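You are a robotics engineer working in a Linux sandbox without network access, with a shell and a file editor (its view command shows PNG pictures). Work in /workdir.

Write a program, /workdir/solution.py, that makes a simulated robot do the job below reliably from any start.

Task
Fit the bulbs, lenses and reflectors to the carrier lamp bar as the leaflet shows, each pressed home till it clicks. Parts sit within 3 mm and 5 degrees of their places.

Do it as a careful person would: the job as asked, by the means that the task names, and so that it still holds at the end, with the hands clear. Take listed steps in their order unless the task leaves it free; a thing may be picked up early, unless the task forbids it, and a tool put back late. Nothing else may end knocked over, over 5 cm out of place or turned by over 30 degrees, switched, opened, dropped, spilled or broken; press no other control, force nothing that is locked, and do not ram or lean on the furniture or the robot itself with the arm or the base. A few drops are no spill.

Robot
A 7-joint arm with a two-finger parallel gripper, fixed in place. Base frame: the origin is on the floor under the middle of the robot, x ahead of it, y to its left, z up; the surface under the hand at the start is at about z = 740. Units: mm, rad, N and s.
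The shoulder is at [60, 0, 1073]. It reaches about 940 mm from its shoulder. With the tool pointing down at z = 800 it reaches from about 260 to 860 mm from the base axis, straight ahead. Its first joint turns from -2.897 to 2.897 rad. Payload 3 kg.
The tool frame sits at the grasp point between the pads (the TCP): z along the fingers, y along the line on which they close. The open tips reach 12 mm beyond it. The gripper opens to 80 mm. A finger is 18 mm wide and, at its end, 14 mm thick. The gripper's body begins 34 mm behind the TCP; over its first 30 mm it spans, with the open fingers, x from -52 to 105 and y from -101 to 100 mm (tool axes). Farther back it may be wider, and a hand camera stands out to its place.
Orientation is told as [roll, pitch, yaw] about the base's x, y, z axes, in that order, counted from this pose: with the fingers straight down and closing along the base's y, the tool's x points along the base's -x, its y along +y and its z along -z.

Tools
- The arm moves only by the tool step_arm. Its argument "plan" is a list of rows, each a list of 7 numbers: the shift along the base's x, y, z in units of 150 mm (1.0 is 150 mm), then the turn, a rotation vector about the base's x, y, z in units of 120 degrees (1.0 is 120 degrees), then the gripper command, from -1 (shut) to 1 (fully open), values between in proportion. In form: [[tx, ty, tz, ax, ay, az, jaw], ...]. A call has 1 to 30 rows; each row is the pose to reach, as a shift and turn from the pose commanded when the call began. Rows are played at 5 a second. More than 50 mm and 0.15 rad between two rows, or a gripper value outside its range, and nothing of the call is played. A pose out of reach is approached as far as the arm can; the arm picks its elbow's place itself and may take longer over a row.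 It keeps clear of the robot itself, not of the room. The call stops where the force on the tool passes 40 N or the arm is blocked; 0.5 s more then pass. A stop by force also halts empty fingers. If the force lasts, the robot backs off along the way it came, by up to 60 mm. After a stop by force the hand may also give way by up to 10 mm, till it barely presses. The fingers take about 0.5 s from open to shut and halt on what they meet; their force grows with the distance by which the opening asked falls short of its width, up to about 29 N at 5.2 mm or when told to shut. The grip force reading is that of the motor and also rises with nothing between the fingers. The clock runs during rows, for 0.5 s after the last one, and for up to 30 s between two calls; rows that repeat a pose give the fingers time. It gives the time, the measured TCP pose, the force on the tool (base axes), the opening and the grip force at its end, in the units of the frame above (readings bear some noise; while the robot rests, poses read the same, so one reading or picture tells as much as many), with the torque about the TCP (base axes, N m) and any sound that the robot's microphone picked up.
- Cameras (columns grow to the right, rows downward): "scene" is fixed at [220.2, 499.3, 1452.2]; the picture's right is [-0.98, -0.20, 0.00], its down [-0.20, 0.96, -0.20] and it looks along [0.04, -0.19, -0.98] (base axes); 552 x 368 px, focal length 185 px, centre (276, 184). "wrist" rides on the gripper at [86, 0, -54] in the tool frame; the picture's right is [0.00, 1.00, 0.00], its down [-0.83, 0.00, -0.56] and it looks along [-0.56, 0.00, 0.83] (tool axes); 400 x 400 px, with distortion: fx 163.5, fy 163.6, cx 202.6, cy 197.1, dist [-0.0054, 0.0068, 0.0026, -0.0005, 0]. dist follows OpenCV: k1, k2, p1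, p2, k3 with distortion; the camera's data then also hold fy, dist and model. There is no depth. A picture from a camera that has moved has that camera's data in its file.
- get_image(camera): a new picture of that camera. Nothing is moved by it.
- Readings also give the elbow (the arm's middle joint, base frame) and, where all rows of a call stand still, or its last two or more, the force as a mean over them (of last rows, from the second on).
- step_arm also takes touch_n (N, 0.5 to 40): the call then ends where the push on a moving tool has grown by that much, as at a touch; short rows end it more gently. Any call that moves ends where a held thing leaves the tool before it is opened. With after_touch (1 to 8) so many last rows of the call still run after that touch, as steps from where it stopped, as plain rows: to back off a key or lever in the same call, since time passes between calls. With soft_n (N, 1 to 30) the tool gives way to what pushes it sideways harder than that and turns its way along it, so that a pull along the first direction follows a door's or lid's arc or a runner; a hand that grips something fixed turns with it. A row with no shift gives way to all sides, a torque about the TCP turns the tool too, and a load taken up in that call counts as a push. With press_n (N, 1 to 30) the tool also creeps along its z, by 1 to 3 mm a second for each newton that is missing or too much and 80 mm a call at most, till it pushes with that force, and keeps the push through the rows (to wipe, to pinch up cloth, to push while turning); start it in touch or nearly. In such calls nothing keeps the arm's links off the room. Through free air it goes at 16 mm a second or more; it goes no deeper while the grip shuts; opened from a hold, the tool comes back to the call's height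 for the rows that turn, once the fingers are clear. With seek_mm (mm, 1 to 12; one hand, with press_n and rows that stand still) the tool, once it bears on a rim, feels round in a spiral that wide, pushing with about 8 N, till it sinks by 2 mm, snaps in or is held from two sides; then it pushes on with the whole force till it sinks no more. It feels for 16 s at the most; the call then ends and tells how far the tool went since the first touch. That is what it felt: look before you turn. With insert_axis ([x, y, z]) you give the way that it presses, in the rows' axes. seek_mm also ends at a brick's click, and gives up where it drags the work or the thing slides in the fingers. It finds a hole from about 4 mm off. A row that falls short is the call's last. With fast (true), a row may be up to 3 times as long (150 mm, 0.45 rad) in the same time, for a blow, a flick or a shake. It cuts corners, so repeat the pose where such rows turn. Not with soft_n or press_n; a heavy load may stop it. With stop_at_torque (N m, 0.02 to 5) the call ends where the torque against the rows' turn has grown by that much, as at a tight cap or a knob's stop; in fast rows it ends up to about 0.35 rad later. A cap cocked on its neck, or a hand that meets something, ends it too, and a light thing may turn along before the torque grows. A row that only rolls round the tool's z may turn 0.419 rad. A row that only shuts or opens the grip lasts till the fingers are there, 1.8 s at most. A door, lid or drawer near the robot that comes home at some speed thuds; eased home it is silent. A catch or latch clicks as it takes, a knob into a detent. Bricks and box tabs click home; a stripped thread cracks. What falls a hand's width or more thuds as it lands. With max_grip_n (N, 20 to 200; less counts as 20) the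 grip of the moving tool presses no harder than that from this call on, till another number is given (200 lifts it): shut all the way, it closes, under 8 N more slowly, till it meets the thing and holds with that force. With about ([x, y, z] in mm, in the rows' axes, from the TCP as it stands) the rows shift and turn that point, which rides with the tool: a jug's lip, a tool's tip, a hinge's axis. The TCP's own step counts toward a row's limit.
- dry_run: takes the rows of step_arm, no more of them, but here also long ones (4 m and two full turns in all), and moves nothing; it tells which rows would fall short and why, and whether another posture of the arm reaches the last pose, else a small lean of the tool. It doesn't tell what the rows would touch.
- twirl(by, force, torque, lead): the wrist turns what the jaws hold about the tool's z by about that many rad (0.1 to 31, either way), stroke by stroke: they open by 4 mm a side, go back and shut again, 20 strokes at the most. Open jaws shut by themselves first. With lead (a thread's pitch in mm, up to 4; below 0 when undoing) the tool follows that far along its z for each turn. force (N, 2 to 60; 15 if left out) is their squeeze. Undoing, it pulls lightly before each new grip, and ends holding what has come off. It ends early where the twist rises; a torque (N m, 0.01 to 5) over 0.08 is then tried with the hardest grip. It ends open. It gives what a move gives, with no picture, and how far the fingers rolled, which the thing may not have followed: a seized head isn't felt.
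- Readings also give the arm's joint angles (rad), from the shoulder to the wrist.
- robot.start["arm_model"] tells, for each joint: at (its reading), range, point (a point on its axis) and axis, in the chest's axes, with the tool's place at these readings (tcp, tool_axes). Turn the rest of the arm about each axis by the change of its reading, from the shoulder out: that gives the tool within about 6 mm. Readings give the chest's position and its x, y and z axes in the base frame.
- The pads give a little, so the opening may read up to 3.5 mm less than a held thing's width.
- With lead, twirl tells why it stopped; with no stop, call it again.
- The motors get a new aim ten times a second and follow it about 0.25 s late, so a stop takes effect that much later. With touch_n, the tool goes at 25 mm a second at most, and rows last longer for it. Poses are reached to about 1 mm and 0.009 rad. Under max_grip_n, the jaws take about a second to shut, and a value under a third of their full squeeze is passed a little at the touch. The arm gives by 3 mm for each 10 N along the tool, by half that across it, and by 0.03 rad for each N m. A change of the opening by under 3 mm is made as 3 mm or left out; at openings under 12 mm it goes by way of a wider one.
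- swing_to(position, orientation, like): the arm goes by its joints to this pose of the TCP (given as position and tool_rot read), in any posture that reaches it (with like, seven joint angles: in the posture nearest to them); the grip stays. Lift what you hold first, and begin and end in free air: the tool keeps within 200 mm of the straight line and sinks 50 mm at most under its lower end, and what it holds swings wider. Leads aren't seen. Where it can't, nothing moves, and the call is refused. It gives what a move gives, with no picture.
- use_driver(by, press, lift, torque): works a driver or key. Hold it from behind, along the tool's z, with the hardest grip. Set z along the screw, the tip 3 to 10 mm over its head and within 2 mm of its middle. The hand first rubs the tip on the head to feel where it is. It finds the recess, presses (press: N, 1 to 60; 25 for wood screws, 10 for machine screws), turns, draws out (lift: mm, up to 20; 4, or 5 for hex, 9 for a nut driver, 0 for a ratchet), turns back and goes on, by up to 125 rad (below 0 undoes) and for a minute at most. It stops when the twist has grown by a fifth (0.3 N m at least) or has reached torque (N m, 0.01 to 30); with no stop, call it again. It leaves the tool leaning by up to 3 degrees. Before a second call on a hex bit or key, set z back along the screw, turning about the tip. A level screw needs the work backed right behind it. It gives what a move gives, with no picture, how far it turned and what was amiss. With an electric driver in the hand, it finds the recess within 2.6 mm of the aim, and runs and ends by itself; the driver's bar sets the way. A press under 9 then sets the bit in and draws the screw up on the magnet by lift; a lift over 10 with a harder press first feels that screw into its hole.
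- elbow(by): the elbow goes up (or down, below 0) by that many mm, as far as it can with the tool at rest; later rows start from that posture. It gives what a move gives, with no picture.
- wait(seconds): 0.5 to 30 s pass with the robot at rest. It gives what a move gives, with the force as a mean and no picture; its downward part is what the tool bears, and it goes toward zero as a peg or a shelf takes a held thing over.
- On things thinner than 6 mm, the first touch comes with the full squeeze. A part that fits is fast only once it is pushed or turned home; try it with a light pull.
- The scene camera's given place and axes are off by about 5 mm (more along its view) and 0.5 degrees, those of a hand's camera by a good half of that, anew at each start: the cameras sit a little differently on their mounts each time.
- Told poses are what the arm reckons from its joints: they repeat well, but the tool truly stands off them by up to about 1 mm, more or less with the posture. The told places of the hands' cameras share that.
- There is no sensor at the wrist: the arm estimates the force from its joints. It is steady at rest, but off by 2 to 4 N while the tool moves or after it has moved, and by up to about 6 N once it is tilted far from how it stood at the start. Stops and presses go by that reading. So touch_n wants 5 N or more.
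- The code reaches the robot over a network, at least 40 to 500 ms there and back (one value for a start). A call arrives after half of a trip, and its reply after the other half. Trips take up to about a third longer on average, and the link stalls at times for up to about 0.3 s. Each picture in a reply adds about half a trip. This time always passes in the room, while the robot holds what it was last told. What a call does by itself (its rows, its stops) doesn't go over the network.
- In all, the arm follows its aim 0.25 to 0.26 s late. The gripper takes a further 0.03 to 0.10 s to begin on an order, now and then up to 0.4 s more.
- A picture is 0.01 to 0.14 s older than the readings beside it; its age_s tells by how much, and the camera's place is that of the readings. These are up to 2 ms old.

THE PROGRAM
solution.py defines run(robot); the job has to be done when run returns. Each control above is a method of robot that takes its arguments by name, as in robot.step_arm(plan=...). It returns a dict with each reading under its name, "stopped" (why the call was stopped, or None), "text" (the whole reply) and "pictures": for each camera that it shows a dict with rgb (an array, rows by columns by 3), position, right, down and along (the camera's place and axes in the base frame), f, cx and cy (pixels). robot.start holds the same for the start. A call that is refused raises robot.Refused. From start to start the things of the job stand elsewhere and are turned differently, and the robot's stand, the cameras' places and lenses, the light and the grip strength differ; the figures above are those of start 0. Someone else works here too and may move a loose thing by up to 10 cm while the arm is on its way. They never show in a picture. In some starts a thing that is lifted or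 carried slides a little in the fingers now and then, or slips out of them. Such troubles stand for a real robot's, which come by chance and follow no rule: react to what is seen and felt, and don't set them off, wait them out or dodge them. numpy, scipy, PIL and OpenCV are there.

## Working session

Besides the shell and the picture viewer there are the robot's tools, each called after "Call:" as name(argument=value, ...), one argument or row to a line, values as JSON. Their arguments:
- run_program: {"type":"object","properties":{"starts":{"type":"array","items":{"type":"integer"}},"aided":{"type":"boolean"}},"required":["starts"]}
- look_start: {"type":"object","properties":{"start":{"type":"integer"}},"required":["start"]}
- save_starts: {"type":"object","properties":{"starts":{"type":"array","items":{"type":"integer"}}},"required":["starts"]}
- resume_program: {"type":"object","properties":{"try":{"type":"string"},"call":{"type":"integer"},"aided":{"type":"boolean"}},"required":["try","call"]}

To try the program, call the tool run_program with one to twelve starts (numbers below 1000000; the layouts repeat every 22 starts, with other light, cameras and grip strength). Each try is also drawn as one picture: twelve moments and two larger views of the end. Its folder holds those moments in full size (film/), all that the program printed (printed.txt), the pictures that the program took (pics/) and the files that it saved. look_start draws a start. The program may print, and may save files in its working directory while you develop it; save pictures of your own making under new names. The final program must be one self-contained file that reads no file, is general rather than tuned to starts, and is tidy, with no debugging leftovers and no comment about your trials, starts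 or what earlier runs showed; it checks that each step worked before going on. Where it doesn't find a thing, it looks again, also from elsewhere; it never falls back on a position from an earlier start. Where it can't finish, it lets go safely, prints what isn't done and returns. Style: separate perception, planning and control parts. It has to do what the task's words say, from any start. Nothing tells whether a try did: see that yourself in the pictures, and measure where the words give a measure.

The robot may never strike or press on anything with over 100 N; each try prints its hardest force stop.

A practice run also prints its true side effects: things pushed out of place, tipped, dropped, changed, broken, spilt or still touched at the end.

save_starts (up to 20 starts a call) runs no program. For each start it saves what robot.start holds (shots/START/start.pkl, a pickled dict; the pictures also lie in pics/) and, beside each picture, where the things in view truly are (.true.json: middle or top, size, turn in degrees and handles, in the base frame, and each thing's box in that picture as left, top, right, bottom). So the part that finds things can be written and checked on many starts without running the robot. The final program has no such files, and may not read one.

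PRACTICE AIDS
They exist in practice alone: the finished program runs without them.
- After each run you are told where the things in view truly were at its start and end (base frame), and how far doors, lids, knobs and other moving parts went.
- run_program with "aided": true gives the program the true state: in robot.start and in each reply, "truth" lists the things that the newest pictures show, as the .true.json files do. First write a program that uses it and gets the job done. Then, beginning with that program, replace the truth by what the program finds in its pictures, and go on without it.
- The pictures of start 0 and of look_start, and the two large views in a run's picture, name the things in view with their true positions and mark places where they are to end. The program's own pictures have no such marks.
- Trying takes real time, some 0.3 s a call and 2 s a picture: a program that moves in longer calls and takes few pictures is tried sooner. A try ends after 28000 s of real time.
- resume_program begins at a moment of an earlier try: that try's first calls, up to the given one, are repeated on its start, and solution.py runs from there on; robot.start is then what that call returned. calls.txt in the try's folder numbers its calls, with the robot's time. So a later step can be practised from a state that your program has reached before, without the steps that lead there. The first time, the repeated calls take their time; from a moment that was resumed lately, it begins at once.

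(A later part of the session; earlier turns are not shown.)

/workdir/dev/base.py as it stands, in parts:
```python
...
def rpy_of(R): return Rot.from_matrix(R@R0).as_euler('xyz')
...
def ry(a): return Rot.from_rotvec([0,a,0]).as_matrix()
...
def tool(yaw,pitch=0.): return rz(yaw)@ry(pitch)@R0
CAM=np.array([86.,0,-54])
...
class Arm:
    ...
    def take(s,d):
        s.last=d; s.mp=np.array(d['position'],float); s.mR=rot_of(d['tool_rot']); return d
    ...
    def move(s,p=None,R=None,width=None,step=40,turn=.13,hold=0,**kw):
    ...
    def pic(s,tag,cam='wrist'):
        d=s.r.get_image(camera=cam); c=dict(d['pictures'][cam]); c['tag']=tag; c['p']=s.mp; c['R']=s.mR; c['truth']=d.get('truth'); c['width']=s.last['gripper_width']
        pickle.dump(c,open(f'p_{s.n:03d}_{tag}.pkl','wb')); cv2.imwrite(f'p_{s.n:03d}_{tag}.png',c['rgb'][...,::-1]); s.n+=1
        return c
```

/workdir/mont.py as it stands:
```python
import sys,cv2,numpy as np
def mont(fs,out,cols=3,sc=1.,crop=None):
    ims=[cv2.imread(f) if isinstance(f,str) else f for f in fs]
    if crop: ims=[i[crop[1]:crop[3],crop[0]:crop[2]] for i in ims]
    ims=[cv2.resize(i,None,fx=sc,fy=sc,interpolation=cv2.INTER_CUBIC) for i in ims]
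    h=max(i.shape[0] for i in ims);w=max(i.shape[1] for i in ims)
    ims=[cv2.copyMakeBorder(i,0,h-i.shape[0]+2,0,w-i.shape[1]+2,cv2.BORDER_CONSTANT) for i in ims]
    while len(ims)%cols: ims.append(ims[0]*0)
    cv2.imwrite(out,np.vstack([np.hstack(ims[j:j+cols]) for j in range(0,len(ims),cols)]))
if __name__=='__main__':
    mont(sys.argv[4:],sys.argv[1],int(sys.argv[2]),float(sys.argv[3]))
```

Call:
run_program(
  starts=[2],
  aided=true,
)

```text
start 2: the program ran to its end; ended at 65 s after 43 calls; force stops 0; side effects: none; picture: runs/005_start2/film.png
truly, at the start (base frame, mm): carrier lamp bar middle [382.0, 533.0, 759.0], turned -48.0 degrees; small bulb middle [253.0, 299.0, 747.0], turned -25.0 degrees; large bulb middle [161.0, 561.0, 749.0], turned 150.0 degrees; amber bulb middle [349.0, 374.0, 749.0], turned -125.0 degrees; small bulb middle [197.0, 334.0, 747.0], turned -31.0 degrees; large bulb middle [575.0, 144.0, 749.0], turned -8.0 degrees; amber bulb middle [323.0, 450.0, 749.0], turned 45.0 degrees; round reflector middle [75.0, 433.0, 746.0], turned 4.0 degrees; red lens middle [-23.0, 614.0, 765.0], turned 56.0 degrees; amber lens middle [28.0, 713.0, 765.0], turned 69.0 degrees; round reflector middle [551.0, 0.0, 746.0], turned -24.0 degrees; red lens middle [529.0, 228.0, 765.0], turned 128.0 degrees; amber lens middle [657.0, 218.0, 765.0], turned -132.0 degrees; bulb block middle [356.0, 285.0, 747.0], turned -45.0 degrees; bulb block middle [214.0, 426.0, 747.0], turned -45.0 degrees
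truly, at the end (base frame, mm): carrier lamp bar middle [382.0, 533.0, 759.0], turned -48.0 degrees; small bulb middle [253.0, 299.0, 747.0], turned -25.0 degrees; large bulb middle [161.0, 561.0, 749.0], turned 150.0 degrees; amber bulb middle [349.0, 374.0, 749.0], turned -125.0 degrees; small bulb middle [197.0, 334.0, 747.0], turned -31.0 degrees; large bulb middle [575.0, 144.0, 749.0], turned -8.0 degrees; amber bulb middle [323.0, 450.0, 749.0], turned 45.0 degrees; round reflector middle [75.0, 433.0, 746.0], turned 4.0 degrees; red lens middle [-23.0, 614.0, 765.0], turned 56.0 degrees; amber lens middle [28.0, 713.0, 765.0], turned 69.0 degrees; round reflector middle [551.0, 0.0, 746.0], turned -24.0 degrees; red lens middle [529.0, 228.0, 765.0], turned 128.0 degrees; amber lens middle [657.0, 218.0, 765.0], turned -132.0 degrees
0, 747.0], 'size': [14.0, 14.0, 30.0], 'yaw': -25.0, 'tilt': 89, 'foot_top_z': [740.0, 754.0]}, {'name': 'large bulb', 'centre': [161.0, 561.0, 749.0], 'size': [19.0, 19.0, 38.0], 'yaw': 150.0, 'tilt': 91, 'foot_top_z': [738.0, 761.0]}, {'name': 'amber bulb', 'centre': [349.0, 374.0, 749.0], 'size': [19.0, 19.0, 38.0], 'yaw': -125.0, 'tilt': 91, 'foot_top_z': [738.0, 761.0]}, {'name': 'small bulb', 'centre': [197.0, 334.0, 747.0], 'size': [14.0, 14.0, 30.0], 'yaw': -31.0, 'tilt': 89, 'foot_top_z': [740.0, 754.0]}, {'name': 'large bulb', 'centre': [575.0, 144.0, 749.0], 'size': [19.0, 19.0, 38.0], 'yaw': -8.0, 'tilt': 91, 'foot_top_z': [738.0, 761.0]}, {'name': 'amber bulb', 'centre': [323.0, 450.0, 749.0], 'size': [19.0, 19.0, 38.0], 'yaw': 45.0, 'tilt': 91, 'foot_top_z': [740.0, 759.0]}, {'name': 'round reflector', 'centre': [75.0, 433.0, 746.0], 'size': [52.0, 52.0, 12.0], 'yaw': 4.0, 'tilt': 0, 'foot_top_z': [740.0, 752.0]}, {'name':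 'red lens', 'centre': [-23.0, 614.0, 765.0], 'size': [92.0, 54.0, 50.0], 'yaw': 56.0, 'tilt': 0, 'foot_top_z': [740.0, 790.0]}, {'name': 'amber lens', 'centre': [28.0, 713.0, 765.0], 'size': [54.0, 54.0, 50.0], 'yaw': 69.0, 'tilt': 0, 'foot_top_z': [740.0, 790.0]}, {'name': 'red lens', 'centre': [529.0, 228.0, 765.0], 'size': [92.0, 54.0, 50.0], 'yaw': 128.0, 'tilt': 0, 'foot_top_z': [740.0, 790.0]}, {'name': 'amber lens', 'centre': [657.0, 218.0, 765.0], 'size': [54.0, 54.0, 50.0], 'yaw': -132.0, 'tilt': 0, 'foot_top_z': [740.0, 790.0]}, {'name': 'bulb block', 'centre': [356.0, 285.0, 747.0], 'size': [136.0, 40.0, 14.0], 'yaw': -45.0, 'tilt': 0, 'foot_top_z': [740.0, 754.0]}, {'name': 'bulb block', 'centre': [214.0, 426.0, 747.0], 'size': [136.0, 40.0, 14.0], 'yaw': -45.0, 'tilt': 0, 'foot_top_z': [740.0, 754.0]}, {'name': 'leaflet', 'centre': [587.0, 630.0, 873.0], 'size': [420.0, 193.0, 265.0], 'yaw': -52.0, 'tilt': 0, 'foot_top_z': [740.0, 1005.0]}], 'pictures': {}}
time_s: 65.2
position: [840.6, 99.4, 998.9]
tool_rot: [-0.002, -0.001, 0.796]
wrist_force: [0.3, 1.2, 0.4]
moment: [0.09, -0.02, -0.16]
gripper_width: 0.0
grasp_force: 30.6
joint angles: [2.848, -1.36, -1.595, 0.693, -1.417, 1.714, -0.387]
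elbow: [379.9, -10.8, 1136.9]
out of reach, approached as far as the arm can: row 4 (row 4: joint 1 at its end (1 is at the shoulder); short by 18.0 mm and 0.0 rad)
joints allow a turn about the tool's z of: [2.443, -3.142]
chest position: [0.0, -0.0, 1072.9]
chest axes: [[1.0, 0.0, 0.0], [0.0, 1.0, 0.0], [0.0, 0.0, 1.0]]
```

```bash
cd /workdir; cut -c1-420 runs/005_start2/printed.txt | grep -v -e '^wrist_f' -e '^moment' -e '^grip' -e '^grasp' -e '^time' -e '^posit' -e '^tool_r' -e '^chest'| sed 's/F \[.*\] w/w/'; python3 -c "
from mont import *
import glob
f=sorted(glob.glob('runs/005_start2/p_*.png'))
mont(f[:12],'v/a.png',3,1.1)
mont(f[12:],'v/b.png',3,1.4,(0,180,400,400))
"
```

```text
{'position': array([ 219.3,  648.7, 1292.4]), 'right': array([-0.8703,  0.4925,  0.    ]), 'down': array([ 0.4459,  0.788 , -0.4244]), 'along': array([-0.209 , -0.3694, -0.9055]), 'f': 213.4, 'cx': 276.0, 'cy': 184.0, 'age_s': 0.063}
 t 5.4 p [290.6, 480.2, 1130.3] err [0.6 0.2 0.3] rerr [-0.001 -0.001 -0.005] w 80.0 0.0 q [1.012, -0.084, 0.108, 2.012, 0.007, 1.213, 1.922] stop None []
 t 7.3 p [290.5, 480.2, 1129.9] err [ 0.5  0.2 -0.1] rerr [ 0.    -0.002  0.003] w 80.0 0.0 q [1.018, -0.084, 0.103, 2.014, 0.007, 1.211, 1.414] stop None []
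 t 9.9 p [290.5, 480.1, 1130.0] err [0.5 0.1 0. ] rerr [ 0.001 -0.002  0.004] w 80.0 0.0 q [1.026, -0.084, 0.094, 2.014, 0.009, 1.21, 0.611] stop None []
 t 12.0 p [290.4, 480.2, 1130.1] err [0.4 0.2 0.1] rerr [ 0.    -0.     0.003] w 80.0 0.0 q [1.033, -0.084, 0.087, 2.014, 0.009, 1.211, 0.014] stop None []
 t 14.7 p [290.6, 480.2, 1130.2] err [0.6 0.2 0.2] rerr [0.    0.    0.002] w 80.0 0.0 q [1.044, -0.082, 0.077, 2.012, 0.007, 1.213, -0.885] stop None []
 t 16.9 p [290.5, 480.4, 1129.9] err [ 0.5  0.4 -0.1] rerr [ 0.     0.    -0.001] w 80.0 0.1 q [1.052, -0.082, 0.07, 2.012, 0.005, 1.213, -1.48] stop None []
 t 19.8 p [290.4, 479.4, 1079.9] err [ 0.4 -0.6 -0.1] rerr [ 0.002 -0.001 -0.003] w 80.0 0.1 q [1.073, -0.183, -0.098, 2.41, 1.206, 0.777, -1.883] stop None []
joint angles: [1.073, -0.183, -0.098, 2.41, 1.206, 0.777, -1.883]
elbow: [77.9, 17.0, 1398.9]
joints allow a turn about the too
 t 23.9 p [289.8, 480.6, 1080.3] err [-0.2  0.6  0.3] rerr [-0.002  0.    -0.003] w 80.0 0.0 q [1.201, 0.394, 0.169, 1.569, -0.574, 1.941, -0.609] stop None []
joint angles: [1.201, 0.394, 0.169, 1.569, -0.574, 1.941, -0.609]
elbow: [118.1, 187.8, 1334.0]
joints allow a turn about the t
 t 28.6 p [290.6, 479.5, 1079.5] err [ 0.6 -0.5 -0.5] rerr [ 0.007  0.001 -0.   ] w 80.0 0.1 q [0.899, -0.225, 0.297, 2.461, -1.26, 0.569, 1.819] stop None []
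joint angles: [0.899, -0.225, 0.297, 2.461, -1.26, 0.569, 1.819]
elbow: [44.9, 20.0, 1398.9]
joints allow a turn about the to
 t 32.7 p [289.5, 480.0, 1080.2] err [-0.5  0.   0.2] rerr [ 0.002 -0.     0.005] w 80.0 0.1 q [0.958, 0.442, -0.024, 1.484, 0.463, 2.002, 0.546] stop None []
joint angles: [0.958, 0.442, -0.024, 1.484, 0.463, 2.002, 0.546]
elbow: [181.9, 170.2, 1322.9]
joints allow a turn about the to
 t 38.4 p [290.6, 480.0, 1079.9] err [ 0.6  0.  -0.1] rerr [-0.001  0.002 -0.001] w 80.0 0.0 q [2.388, 0.494, -1.171, 1.847, -0.356, 1.501, 2.066] stop None []
joint angles: [2.388, 0.494, -1.171, 1.847, -0.356, 1.501, 2.066]
elbow: [-18.1, 177.0, 1336.0]
joints allow a turn about th
 t 42.3 p [290.1, 480.3, 1080.5] err [0.1 0.3 0.5] rerr [ 0.004 -0.002 -0.001] w 80.0 0.0 q [2.403, -0.614, -1.379, 2.321, 0.4, 0.752, 1.52] stop None []
joint angles: [2.403, -0.614, -1.379, 2.321, 0.4, 0.752, 1.52]
elbow: [240.0, -54.0, 1340.0]
joints allow a turn about the tool
 t 47.8 p [399.5, 399.8, 999.9] err [-0.5 -0.2 -0.1] rerr [-0.002 -0.002 -0.004] w 80.0 0.0 q [2.522, -0.478, -1.576, 2.213, -0.579, 1.011, 0.485] stop None []
 t 49.9 p [399.5, 399.8, 999.9] err [-0.5 -0.2 -0.1] rerr [-0.002 -0.002 -0.004] w 60.0 0.1 q [2.522, -0.478, -1.576, 2.213, -0.579, 1.011, 0.485] stop None []
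 t 52.1 p [399.5, 399.8, 999.9] err [-0.5 -0.2 -0.1] rerr [-0.002 -0.002 -0.004] w 40.1 0.0 q [2.522, -0.478, -1.576, 2.213, -0.579, 1.011, 0.485] stop None []
 t 54.2 p [399.5, 399.8, 999.9] err [-0.5 -0.2 -0.1] rerr [-0.002 -0.002 -0.004] w 19.9 0.0 q [2.522, -0.478, -1.576, 2.213, -0.579, 1.011, 0.485] stop None []
 t 56.4 p [399.5, 399.8, 999.9] err [-0.5 -0.2 -0.1] rerr [-0.002 -0.002 -0.004] w 10.1 0.1 q [2.522, -0.478, -1.576, 2.213, -0.579, 1.011, 0.485] stop None []
 t 58.3 p [399.5, 399.8, 999.9] err [-0.5 -0.2 -0.1] rerr [-0.002 -0.002 -0.004] w 0.0 30.1 q [2.522, -0.478, -1.576, 2.213, -0.579, 1.011, 0.485] stop None []
{'stopped': None, 'text': 'would fall short: row 2 (row 2: joint 1 at its end (1 is at the shoulder); short by 543.0 mm and 0.0 rad; no clear posture reaches the last pose from here)', 'would fall short': 'row 2 (row 2: joint 1 at its end (1 is at the shoulder); short by 543.0 mm and 0.0 rad; no clear posture reaches the last pose from here)', 'truth': [{'name': 'carrier lamp bar', 'centre': [382.0, 533.0, 759.0], 's
{'stopped': None, 'text': 'would fall short: row 2 (row 2: joint 1 at its end (1 is at the shoulder); short by 1.0 mm and 0.768 rad; another posture of the arm reaches the last pose)', 'would fall short': 'row 2 (row 2: joint 1 at its end (1 is at the shoulder); short by 1.0 mm and 0.768 rad; another posture of the arm reaches the last pose)', 'truth': [{'name': 'carrier lamp bar', 'centre': [382.0, 533.0, 759.0], 's
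{'stopped': None, 'text': 'every row is in reach', 'every row is in reach': '', 'truth': [{'name': 'carrier lamp bar', 'centre': [382.0, 533.0, 759.0], 'size': [580.0, 84.0, 38.0], 'yaw': -48.0, 'tilt': 0, 'foot_top_z': [740.0, 778.0]}, {'name': 'small bulb', 'centre': [253.0, 299.0, 747.0], 'size': [14.0, 14.0, 30.0], 'yaw': -25.0, 'tilt': 89, 'foot_top_z': [740.0, 754.0]}, {'name': 'large bulb', 'centre': [161.0, 5
joint angles: [2.848, -1.36, -1.595, 0.693, -1.417, 1.714, -0.387]
elbow: [379.9, -10.8, 1136.9]
out of reach, approached as far as the arm can: row 4 (row 4: joint 1 at its end (1 is at the shoulder); short by 18.0 mm and 0.0 rad)
joints allow a turn about the tool's z of: [2.443, -3.142]
```

View /workdir/v/a.png

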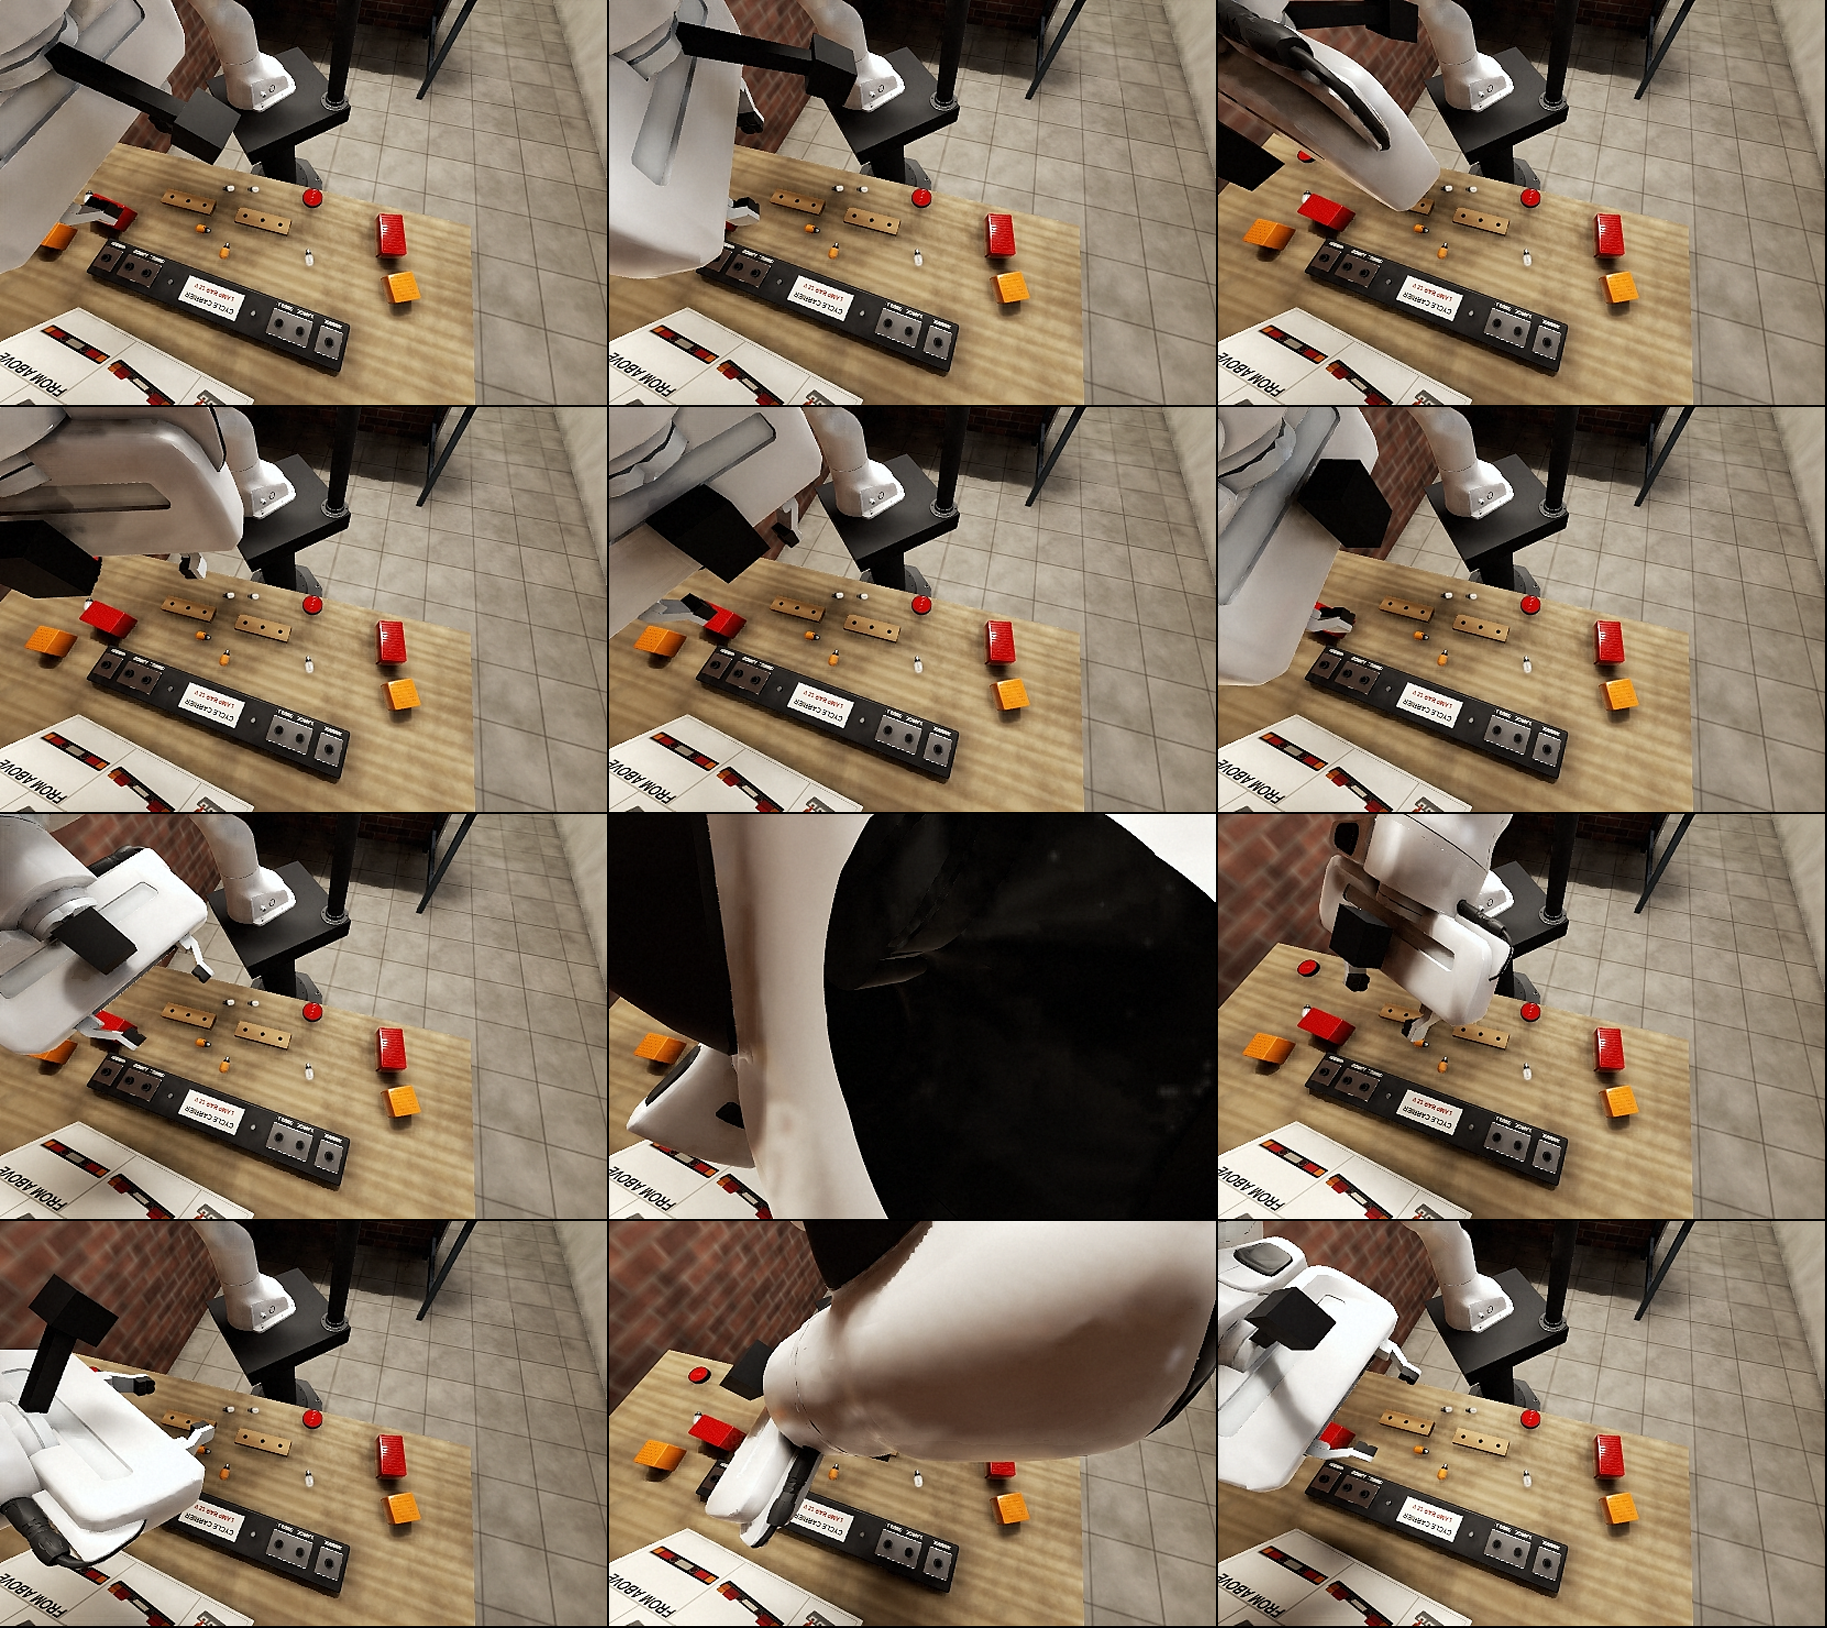

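View /workdir/v/b.png

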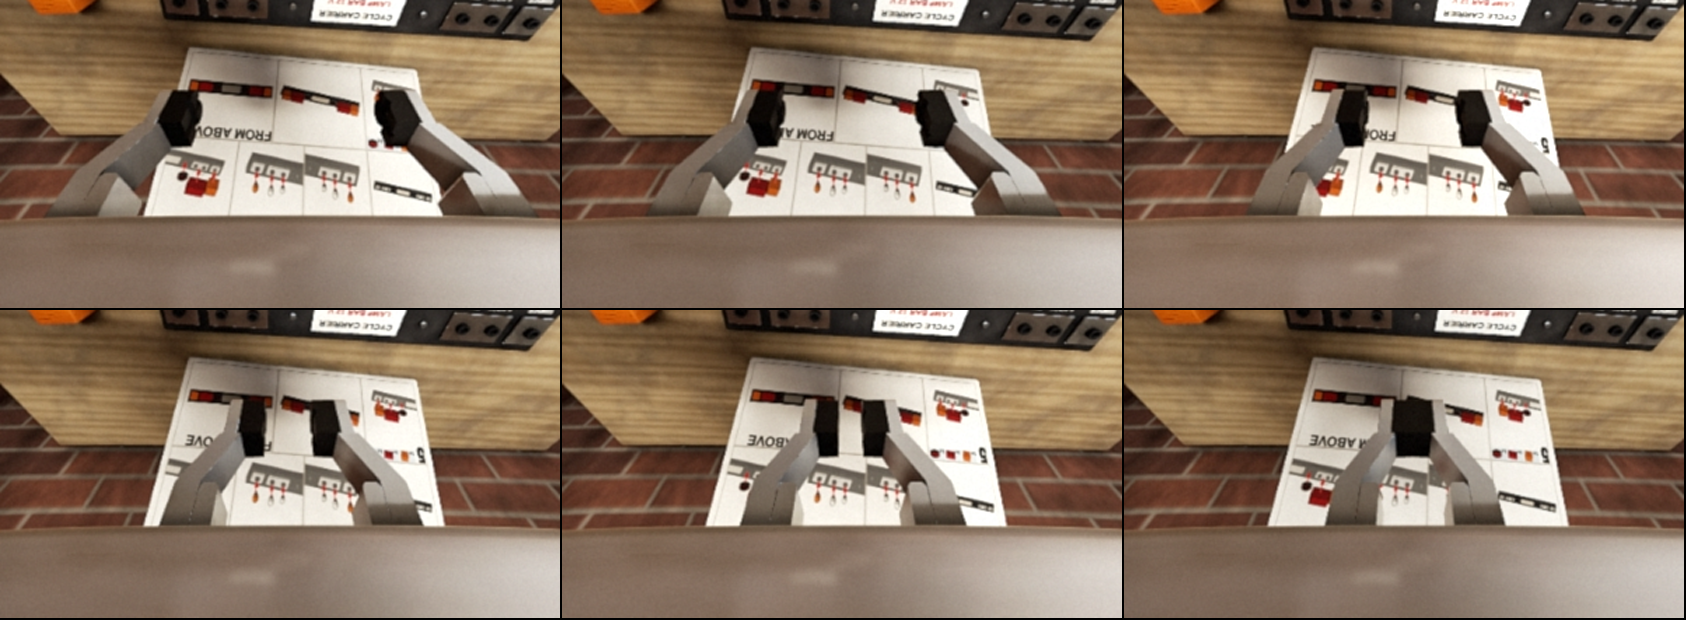

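```bash
cd /workdir; cat > dev/kin.py <<'E'
class Kin:
    def __init__(s,start):
        m=start['arm_model']; o=np.array(start['chest position']); A=np.array(start['chest axes']).T
        s.at=np.array(m['at']); s.lo,s.hi=np.array(m['range']).T
        s.pt=np.array(m['point'])@A.T+o; ax=np.array(m['axis'])@A.T; s.ax=ax/np.linalg.norm(ax,axis=1)[:,None]
        s.tcp=A@np.array(m['tcp'])+o; s.R=Rot.from_matrix(A@np.array(m['tool_axes']).T).as_matrix()
        s.K=np.array([np.cross(np.eye(3),a) for a in s.ax]); s.K2=s.K@s.K
    def fk(s,q):
        q=np.atleast_2d(q); n=len(q); R=np.tile(np.eye(3),(n,1,1)); t=np.zeros((n,3)); P=np.empty((n,7,3)); A=np.empty((n,7,3))
        for j in range(7):
            P[:,j]=R@s.pt[j]+t; A[:,j]=R@s.ax[j]; d=(q[:,j]-s.at[j])[:,None,None]
            R=R@(np.eye(3)+np.sin(d)*s.K[j]+(1-np.cos(d))*s.K2[j]); t=P[:,j]-R@s.pt[j]
        return R@s.tcp+t,R@s.R,P,A
    def ik(s,p,R,q0,it=60,pull=.15):
        q=np.atleast_2d(q0).astype(float).copy(); mid=(s.lo+s.hi)/2; half=(s.hi-s.lo)/2
        for k in range(it):
            pp,RR,P,A=s.fk(q)
            e=np.c_[(p-pp)/300,Rot.from_matrix(R@RR.transpose(0,2,1)).as_rotvec()]
            J=np.concatenate([np.cross(A,pp[:,None]-P)/300,A],2).transpose(0,2,1)
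            Ji=J.transpose(0,2,1)@np.linalg.inv(J@J.transpose(0,2,1)+1e-3*np.eye(6))
            dq=(Ji@e[...,None])[...,0]
            if k<it-10:
                x=(q-mid)/half; g=-pull*(x**7*3+x*np.array([0,0,1,0,.2,0,0]))
                dq+=g-(Ji@(J@g[...,None]))[...,0]
            dq/=np.maximum(1,np.abs(dq).max(1)/.35)[:,None]
            q=np.clip(q+dq,s.lo+.02,s.hi-.02)
        return q,np.linalg.norm(e,axis=1)
    def best(s,p,R):
        az=np.arctan2(p[1],p[0]-60)
        q0=np.array([[az,.4,0,2,q5,1,q7] for q7 in(-2.8,-.8,1.2) for q5 in (-1.5,0,1.5)])
        q,e=s.ik(p,R,q0); m=np.minimum(q-s.lo,s.hi-q).min(1)
        i=np.argmin(e*100-np.minimum(m,.4)+.1*abs(q[:,2])+.1*abs(q[:,4])); return q[i],e[i],m[i]
def swing(a,k,p,R):
    q,e,m=k.best(np.array(p,float),R)
    d=a.take(a.r.swing_to(position=[float(x) for x in p],orientation=[float(x) for x in rpy_of(R)],like=[float(x) for x in q]))
    a.p=np.array(p,float); a.R=R
    print('swing e %.4f margin %.2f'%(e,m),'dq',np.round(np.array(d['joint angles'])-q,2),'t',d['time_s'],d['stopped'],'err',np.round(a.mp-a.p,1),'fk',np.round(k.fk(np.array(d['joint angles']))[0][0]-a.mp,1))
    return d
E
cat > dev/e3.py <<'E'
def run(robot):
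    a=Arm(robot); k=Kin(robot.start)
    sc=robot.start['pictures']['scene']
    C=sc['position']; A=sc['along']
    z=-np.array([sc['right'][0],sc['right'][1],0]); z=z-A*(z@A); z/=np.linalg.norm(z)
    for sg in (1,-1):
        y=A*sg; R=np.c_[np.cross(y,z),y,z]
        try:
            swing(a,k,C+A*260+z*50,R); a.pic('side','scene')
        except robot.Refused as e: print('refused',e)
    swing(a,k,[400,400,950],tool(0.8))
    Z=np.array([0,0,1.])
    def look(t,yaw,pitch,dist,tag,off=0.):
        R=tool(yaw,pitch); al=R@ry(-off)@np.array([-.56,0,.83]); p=np.array(t)-al*dist-R@CAM
        if p[2]<t[2]+22: print('low',tag,p); return
        try:
            a.move([*a.p[:2],max(a.p[2],900)])
            swing(a,k,[*p[:2],max(p[2],900)],R); a.move(p); a.pic(tag)
        except robot.Refused as e: print('refused',e)
    b=np.array([382,533,765.]); y=np.radians(-48); U=np.array([np.cos(y),np.sin(y),0]); v=y+np.pi/2
    for u in (-215,215):
        look(b+U*u,v,.6,115,'bar'); look(b+U*u,v,-.35,150,'bar'); look(b+U*u,y,.3,130,'bar'); look(b+U*u,y+np.pi,.3,130,'bar')
    look(b,v,.6,120,'bar'); look(b,v,.6,250,'bar');look(b,y,.6,160,'bar')
    look(b+U*95,v,-.5,150,'stud');look(b-U*95,v,.7,90,'stud')
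    for t,n in [((323,450,750),'amb'),((161,561,750),'large'),((253,299,747),'small')]:
        look(t,v,.75,80,n); look(t,v-1.2,.75,80,n)
    for t,n in [((75,433,750),'refl'),((-23,614,790),'red'),((28,713,790),'amber'),((214,426,754),'block')]:
        look(t,v+.6,.6,100,n); look(t,v+.6,-.1,130,n)
    a.move([*a.p[:2],950])
E
cat dev/base.py dev/kin.py dev/e3.py > solution.py
```

```text
(no output)
```

Call:
run_program(
  starts=[2],
  aided=true,
)

```text
start 2: the program ran to its end; ended at 98 s after 68 calls; force stops 0; side effects: none; picture: runs/006_start2/film.png
truly, at the start (base frame, mm): carrier lamp bar middle [382.0, 533.0, 759.0], turned -48.0 degrees; small bulb middle [253.0, 299.0, 747.0], turned -25.0 degrees; large bulb middle [161.0, 561.0, 749.0], turned 150.0 degrees; amber bulb middle [349.0, 374.0, 749.0], turned -125.0 degrees; small bulb middle [197.0, 334.0, 747.0], turned -31.0 degrees; large bulb middle [575.0, 144.0, 749.0], turned -8.0 degrees; amber bulb middle [323.0, 450.0, 749.0], turned 45.0 degrees; round reflector middle [75.0, 433.0, 746.0], turned 4.0 degrees; red lens middle [-23.0, 614.0, 765.0], turned 56.0 degrees; amber lens middle [28.0, 713.0, 765.0], turned 69.0 degrees; round reflector middle [551.0, 0.0, 746.0], turned -24.0 degrees; red lens middle [529.0, 228.0, 765.0], turned 128.0 degrees; amber lens middle [657.0, 218.0, 765.0], turned -132.0 degrees; bulb block middle [356.0, 285.0, 747.0], turned -45.0 degrees; bulb block middle [214.0, 426.0, 747.0], turned -45.0 degrees
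truly, at the end (base frame, mm): carrier lamp bar middle [382.0, 533.0, 759.0], turned -48.0 degrees; small bulb middle [253.0, 299.0, 747.0], turned -25.0 degrees; large bulb middle [161.0, 561.0, 749.0], turned 150.0 degrees; amber bulb middle [349.0, 374.0, 749.0], turned -125.0 degrees; small bulb middle [197.0, 334.0, 747.0], turned -31.0 degrees; large bulb middle [575.0, 144.0, 749.0], turned -8.0 degrees; amber bulb middle [323.0, 450.0, 749.0], turned 45.0 degrees; round reflector middle [75.0, 433.0, 746.0], turned 4.0 degrees; red lens middle [-23.0, 614.0, 765.0], turned 56.0 degrees; amber lens middle [28.0, 713.0, 765.0], turned 69.0 degrees; round reflector middle [551.0, 0.0, 746.0], turned -24.0 degrees; red lens middle [529.0, 228.0, 765.0], turned 128.0 degrees; amber lens middle [657.0, 218.0, 765.0], turned -132.0 degrees; bulb block middle [214.0, 426.0, 747.0], turned -45.0 degrees; bulb block middle [356.0, 285.0, 747.0], turned -45.0 degrees; leaflet middle [587.0, 630.0, 873.0], turned -52.0 degrees
.4 -0. ]
refused it found no way there; nothing moved
swing e 0.0000 margin 1.08 dq [ 0.    0.   -0.   -0.   -0.    0.    0.01] t 17.7 None err [-0.3  0.2  0.1] fk [ 0.5 -0.   0.2]
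swing e 0.0000 margin 0.48 dq [-0.04 -0.01  0.04 -0.   -0.03 -0.01  0.02] t 22.9 None err [ 0.2  0.5 -0.3] fk [-0.6 -0.2 -0.4]
swing e 0.0000 margin 0.82 dq [-0.01 -0.    0.01  0.   -0.01 -0.    0.  ] t 30.2 None err [ 0.7 -0.2  0. ] fk [-0.2  0.3  0.5]
swing e 0.0000 margin 0.83 dq [-0.   -0.    0.01  0.    0.   -0.    0.  ] t 35.3 None err [-0.1 -0.2 -0.1] fk [-0.3  1.3  0.3]
swing e 0.0000 margin 0.67 dq [ 0.01 -0.   -0.01 -0.    0.02  0.   -0.02] t 41.5 None err [ 0.1 -0.5  0.1] fk [-0.5  1.   0.2]
swing e 0.0000 margin 0.95 dq [-0.01  0.    0.01 -0.   -0.01  0.    0.  ] t 46.9 None err [-0.3 -0.1 -0.7] fk [-0.   0.6 -0.2]
swing e 0.0000 margin 1.02 dq [-0.06  0.    0.06 -0.   -0.03  0.01  0.01] t 54.0 None err [ 0.  -0.1 -0.1] fk [ 0.3 -0.3  0. ]
swing e 0.0000 margin 0.71 dq [-0.01 -0.    0.02  0.   -0.02  0.    0.01] t 60.0 None err [-0.3 -0.2  0.1] fk [-0.5 -0.2 -0.5]
swing e 0.0000 margin 0.72 dq [-0.02  0.    0.04 -0.01 -0.03  0.    0.01] t 64.1 None err [ 0.1  0.6 -0.1] fk [-0.7  0.3  0.4]
swing e 0.0000 margin 1.00 dq [ 0.01 -0.   -0.01  0.    0.01  0.   -0.  ] t 69.2 None err [-0.2 -0.1  0.3] fk [0.1 0.3 0.5]
swing e 0.0000 margin 0.51 dq [ 0.02  0.   -0.02 -0.    0.    0.   -0.  ] t 74.1 None err [0.1 0.4 0.7] fk [0.4 0.4 0.4]
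low stud [348.57728723 630.74116356 757.89808361]
low amb [351.68383116 475.82703758 730.98942506]
low amb [357.46561715 432.62417557 730.98942506]
low large [189.68383116 586.82703758 730.98942506]
low large [195.46561715 543.62417557 730.98942506]
low small [281.68383116 324.82703758 727.98942506]
low small [287.46561715 281.62417557 727.98942506]
low refl [ 84.68822274 472.97751742 756.99545863]
swing e 0.0000 margin 0.38 dq [ 0.01  0.   -0.02 -0.    0.    0.   -0.01] t 79.1 None err [ 0.9  0.3 -0.1] fk [ 0.3 -0.1 -0.1]
low red [-13.31177726 653.97751742 796.99545863]
swing e 0.0000 margin 1.04 dq [-0.04  0.    0.04 -0.   -0.02 -0.    0.02] t 85.0 None err [ 0.1  0.3 -0.5] fk [-0.7  0.1  0.1]
low amber [ 37.68822274 752.97751742 796.99545863]
swing e 0.0000 margin 1.06 dq [-0.01  0.    0.01 -0.   -0.01  0.    0.  ] t 89.5 None err [ 0.5 -0.1 -0.2] fk [-0.7 -0.1 -0.3]
low block [223.68822274 465.97751742 760.99545863]
swing e 0.0000 margin 0.44 dq [ 0.03 -0.   -0.03 -0.    0.01  0.   -0.02] t 95.0 None err [0.3 0.1 0. ] fk [-0.5  0.7  0.6]
```

```bash
cd /workdir; head -3 runs/006_start2/printed.txt; ls runs/006_start2/*.png | xargs -n1 basename | tr '\n' ' '; cat > cam.py <<'E'
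import numpy as np,cv2,pickle
def proj(c,P):
    P=np.asarray(P,float); X=(P-c['position'])@np.array([c['right'],c['down'],c['along']]).T
    x=X[...,0]/X[...,2]; y=X[...,1]/X[...,2]
    if 'dist' in c:
        k1,k2,p1,p2,k3=c['dist']; r=x*x+y*y; f=1+k1*r+k2*r*r+k3*r**3
        x,y=x*f+2*p1*x*y+p2*(r+2*x*x),y*f+p1*(r+2*y*y)+2*p2*x*y
    return np.stack([c['cx']+c['f']*x,c['cy']+c.get('fy',c['f'])*y],-1)
def rect(c,o,U,V,ur,vr,s):
    u=np.arange(ur[0],ur[1],1/s);v=np.arange(vr[0],vr[1],1/s)[::-1]
    P=np.array(o)+u[None,:,None]*U+v[:,None,None]*V
    m=proj(c,P).astype(np.float32); return cv2.remap(np.ascontiguousarray(c['rgb'][...,::-1]),m[...,0],m[...,1],cv2.INTER_CUBIC)
def grid(im,ur,vr,s,d=20):
    im=im.copy()
    for u in range(-(-ur[0]//d)*d,ur[1],d):
        x=int((u-ur[0])*s); im[:,x]=im[:,x]//2+[0,100,0]; cv2.putText(im,str(u),(x+2,12),0,.4,(0,255,255))
    for v in range(-(-vr[0]//d)*d,vr[1],d):
        y=min(im.shape[0]-1,int((vr[1]-v)*s)); im[y]=im[y]//2+[0,100,0]; cv2.putText(im,str(v),(2,y-2),0,.4,(0,255,255))
    return im
def load(f): return pickle.load(open(f,'rb'))
E
python3 -c "
from cam import *;from mont import *
import glob
f=sorted(glob.glob('runs/006_start2/p_*side.pkl'))
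c=load(f[0]);R=c['R']
cv2.imwrite('v/a.png',grid(rect(c,c['p'],R[:,2],R[:,0],(-260,40),(-120,130),3),(-260,40),(-120,130),3))
f=sorted(glob.glob('runs/006_start2/p_*.png'))[1:]
g=lambda x:(255*(cv2.imread(x)[330::-1,::-1]/255)**.7).astype(np.uint8)
mont([g(x)[60:290] for x in [f[i] for i in (0,1,3,8,11,12,13,14,15)]],'v/b.png',3,1.55)
"
```

```text
swing e 0.0000 margin 1.09 dq [-0.02 -0.    0.03  0.   -0.01  0.01  0.01] t 2.5 None err [-0.4  0.3 -0.1] fk [ 0.  -0.3 -0.1]
swing e 0.0000 margin 0.88 dq [-0.04  0.    0.05 -0.   -0.01  0.02  0.01] t 8.0 None err [-0.4 -0.   0. ] fk [-0.7  0.5  0.4]
swing e 0.0000 margin 0.75 dq [ 0.06  0.   -0.06 -0.    0.01  0.   -0.  ] t 13.2 None err [ 0.3  0.3 -0.2] fk [-0.3  0.4 -0. ]
film.png p_000_side.png p_001_side.png p_002_bar.png p_003_bar.png p_004_bar.png p_005_bar.png p_006_bar.png p_007_bar.png p_008_bar.png p_009_bar.png p_010_bar.png p_011_bar.png p_012_stud.png p_013_refl.png p_014_red.png p_015_amber.png p_016_block.png 
```

View /workdir/v/a.png

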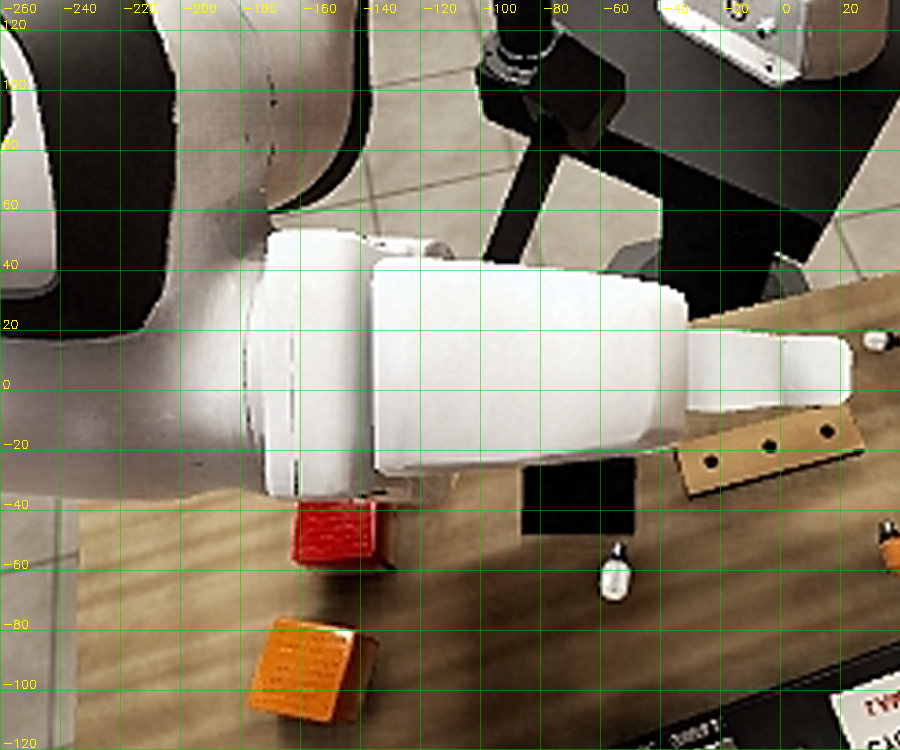

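View /workdir/v/b.png

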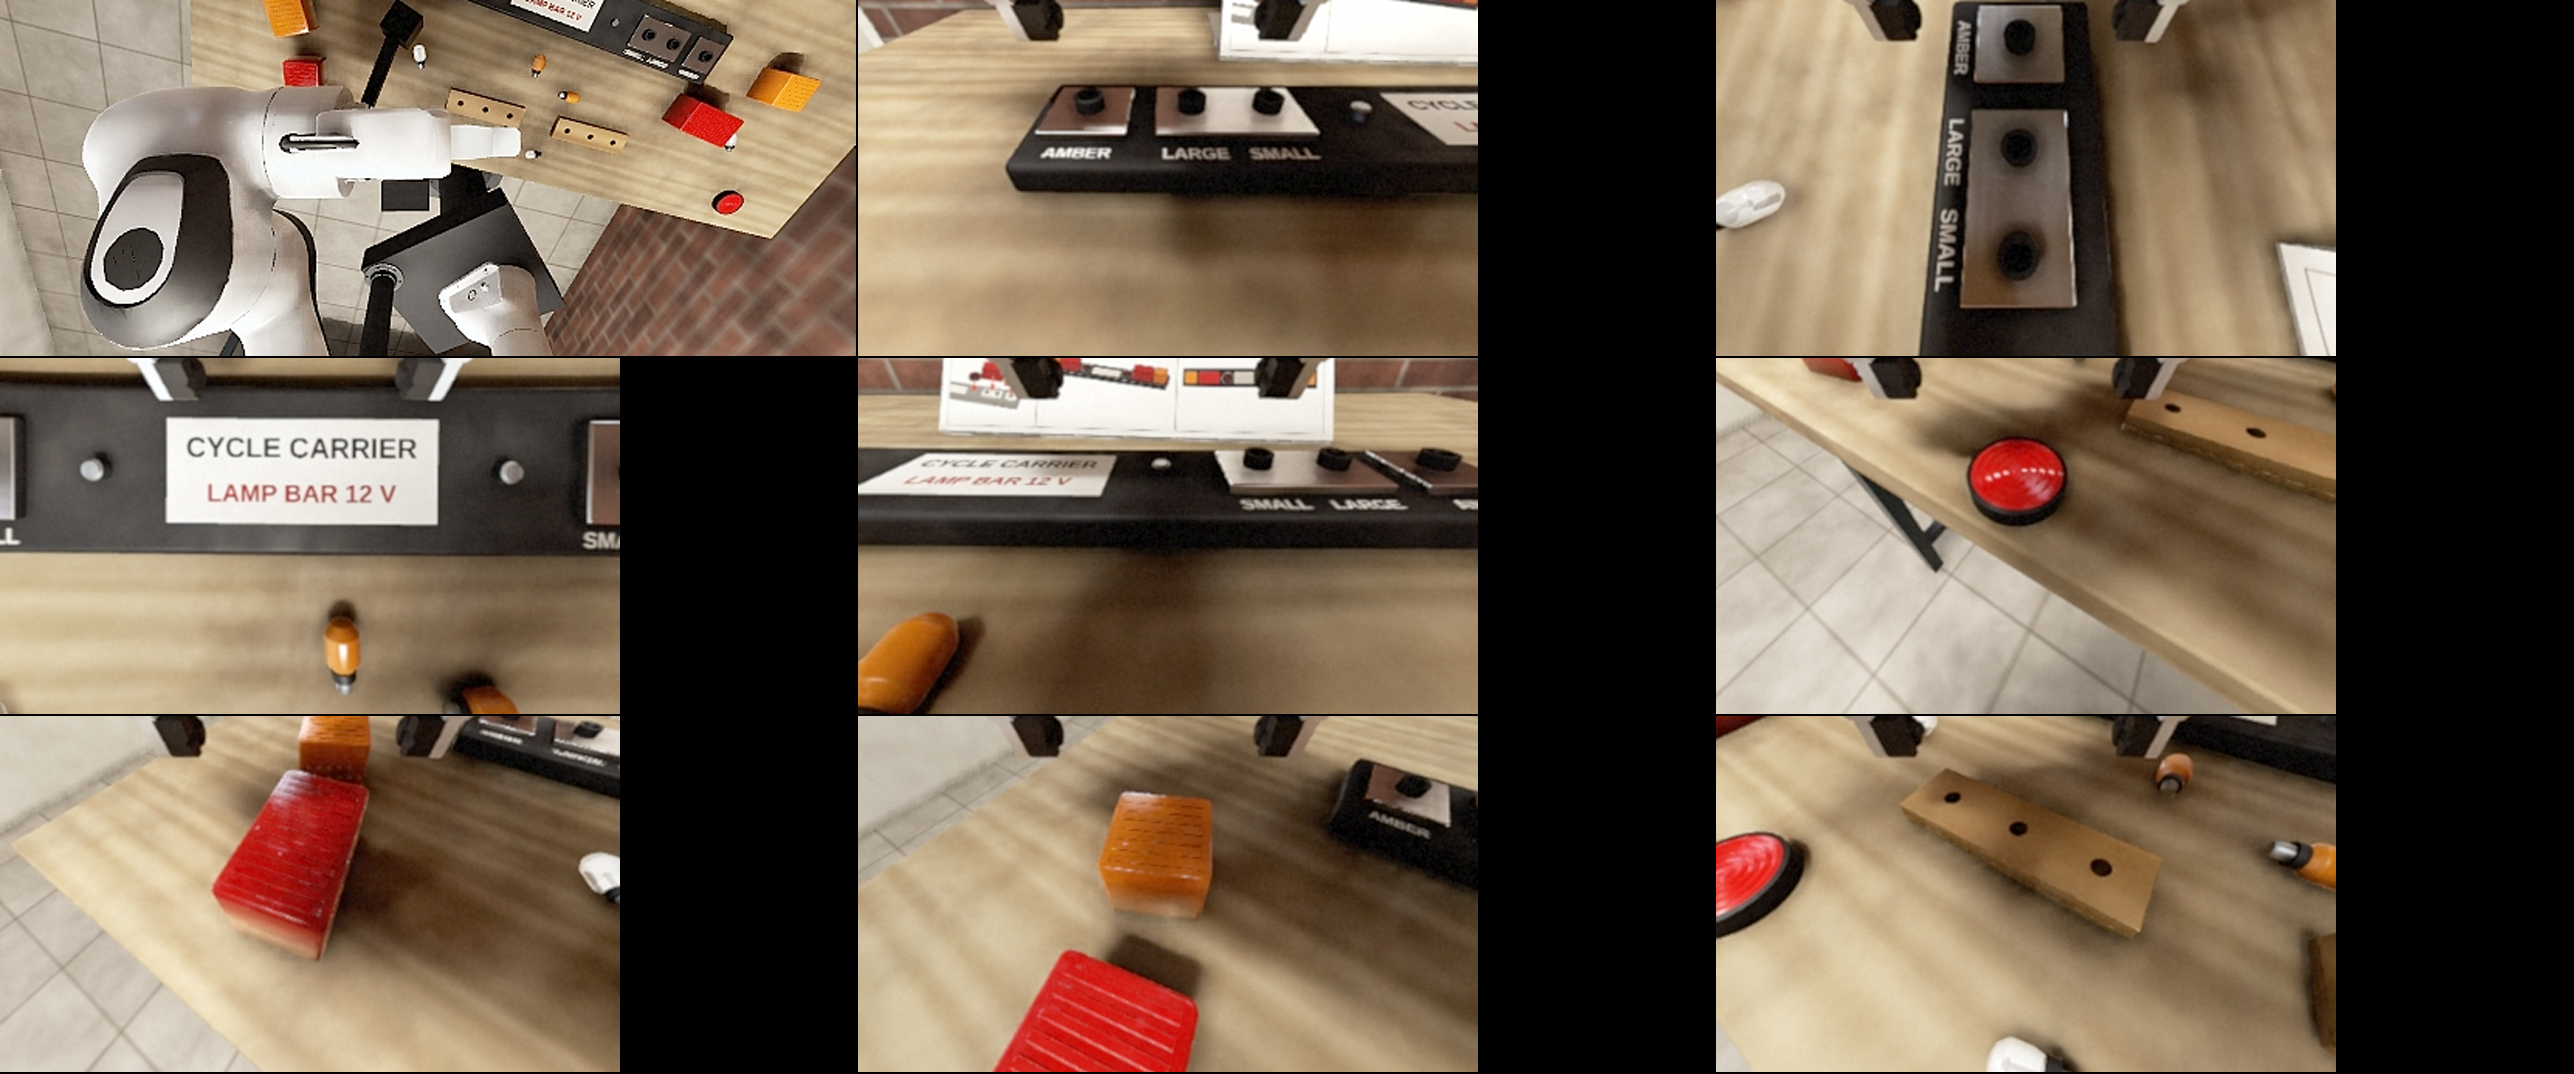

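```bash
cd /workdir; python3 -c "
from cam import *;from mont import *
import glob
from scipy.spatial.transform import Rotation as Rot
fs=sorted(glob.glob('runs/006_start2/p_*.pkl'))[2:]
for f in fs[:7]:
    c=load(f);R=c['R'];Rc=np.array([c['right'],c['down'],c['along']]).T
    print(np.round(R.T@(c['position']-c['p']),1),np.round(Rot.from_matrix(R.T@Rc).as_euler('ZYX'),4))
y=np.radians(-48);U=np.array([np.cos(y),np.sin(y),0]);V=np.array([-U[1],U[0],0])
g=lambda x:(255*(x/255)**.6).astype(np.uint8)
o=[]
for i,ur in ((0,(-300,-60)),(6,(-120,120)),(4,(60,300))):
    c=load(fs[i]);o.append(grid(g(rect(c,[382,533,766],U,V,ur,(-55,55),4.5)),ur,(-55,55),4.5))
cv2.imwrite('v/a.png',np.vstack(o))
"
```

```text
[ 85.   -0.2 -52.7] [ 1.5719e+00 -1.0000e-03 -5.9740e-01]
[ 84.7  -0.5 -52.7] [ 1.573e+00  1.300e-03 -5.979e-01]
[ 85.   -0.1 -52.1] [ 1.5726e+00  1.1000e-03 -5.9670e-01]
[ 84.7   0.2 -52.4] [ 1.5725  0.002  -0.5984]
[ 85.   -0.5 -53.2] [ 1.5722e+00 -1.5000e-03 -5.9730e-01]
[ 85.2  -0.3 -52.7] [ 1.5736e+00  1.4000e-03 -5.9850e-01]
[ 85.    0.1 -53.2] [ 1.573e+00 -1.100e-03 -5.968e-01]
```

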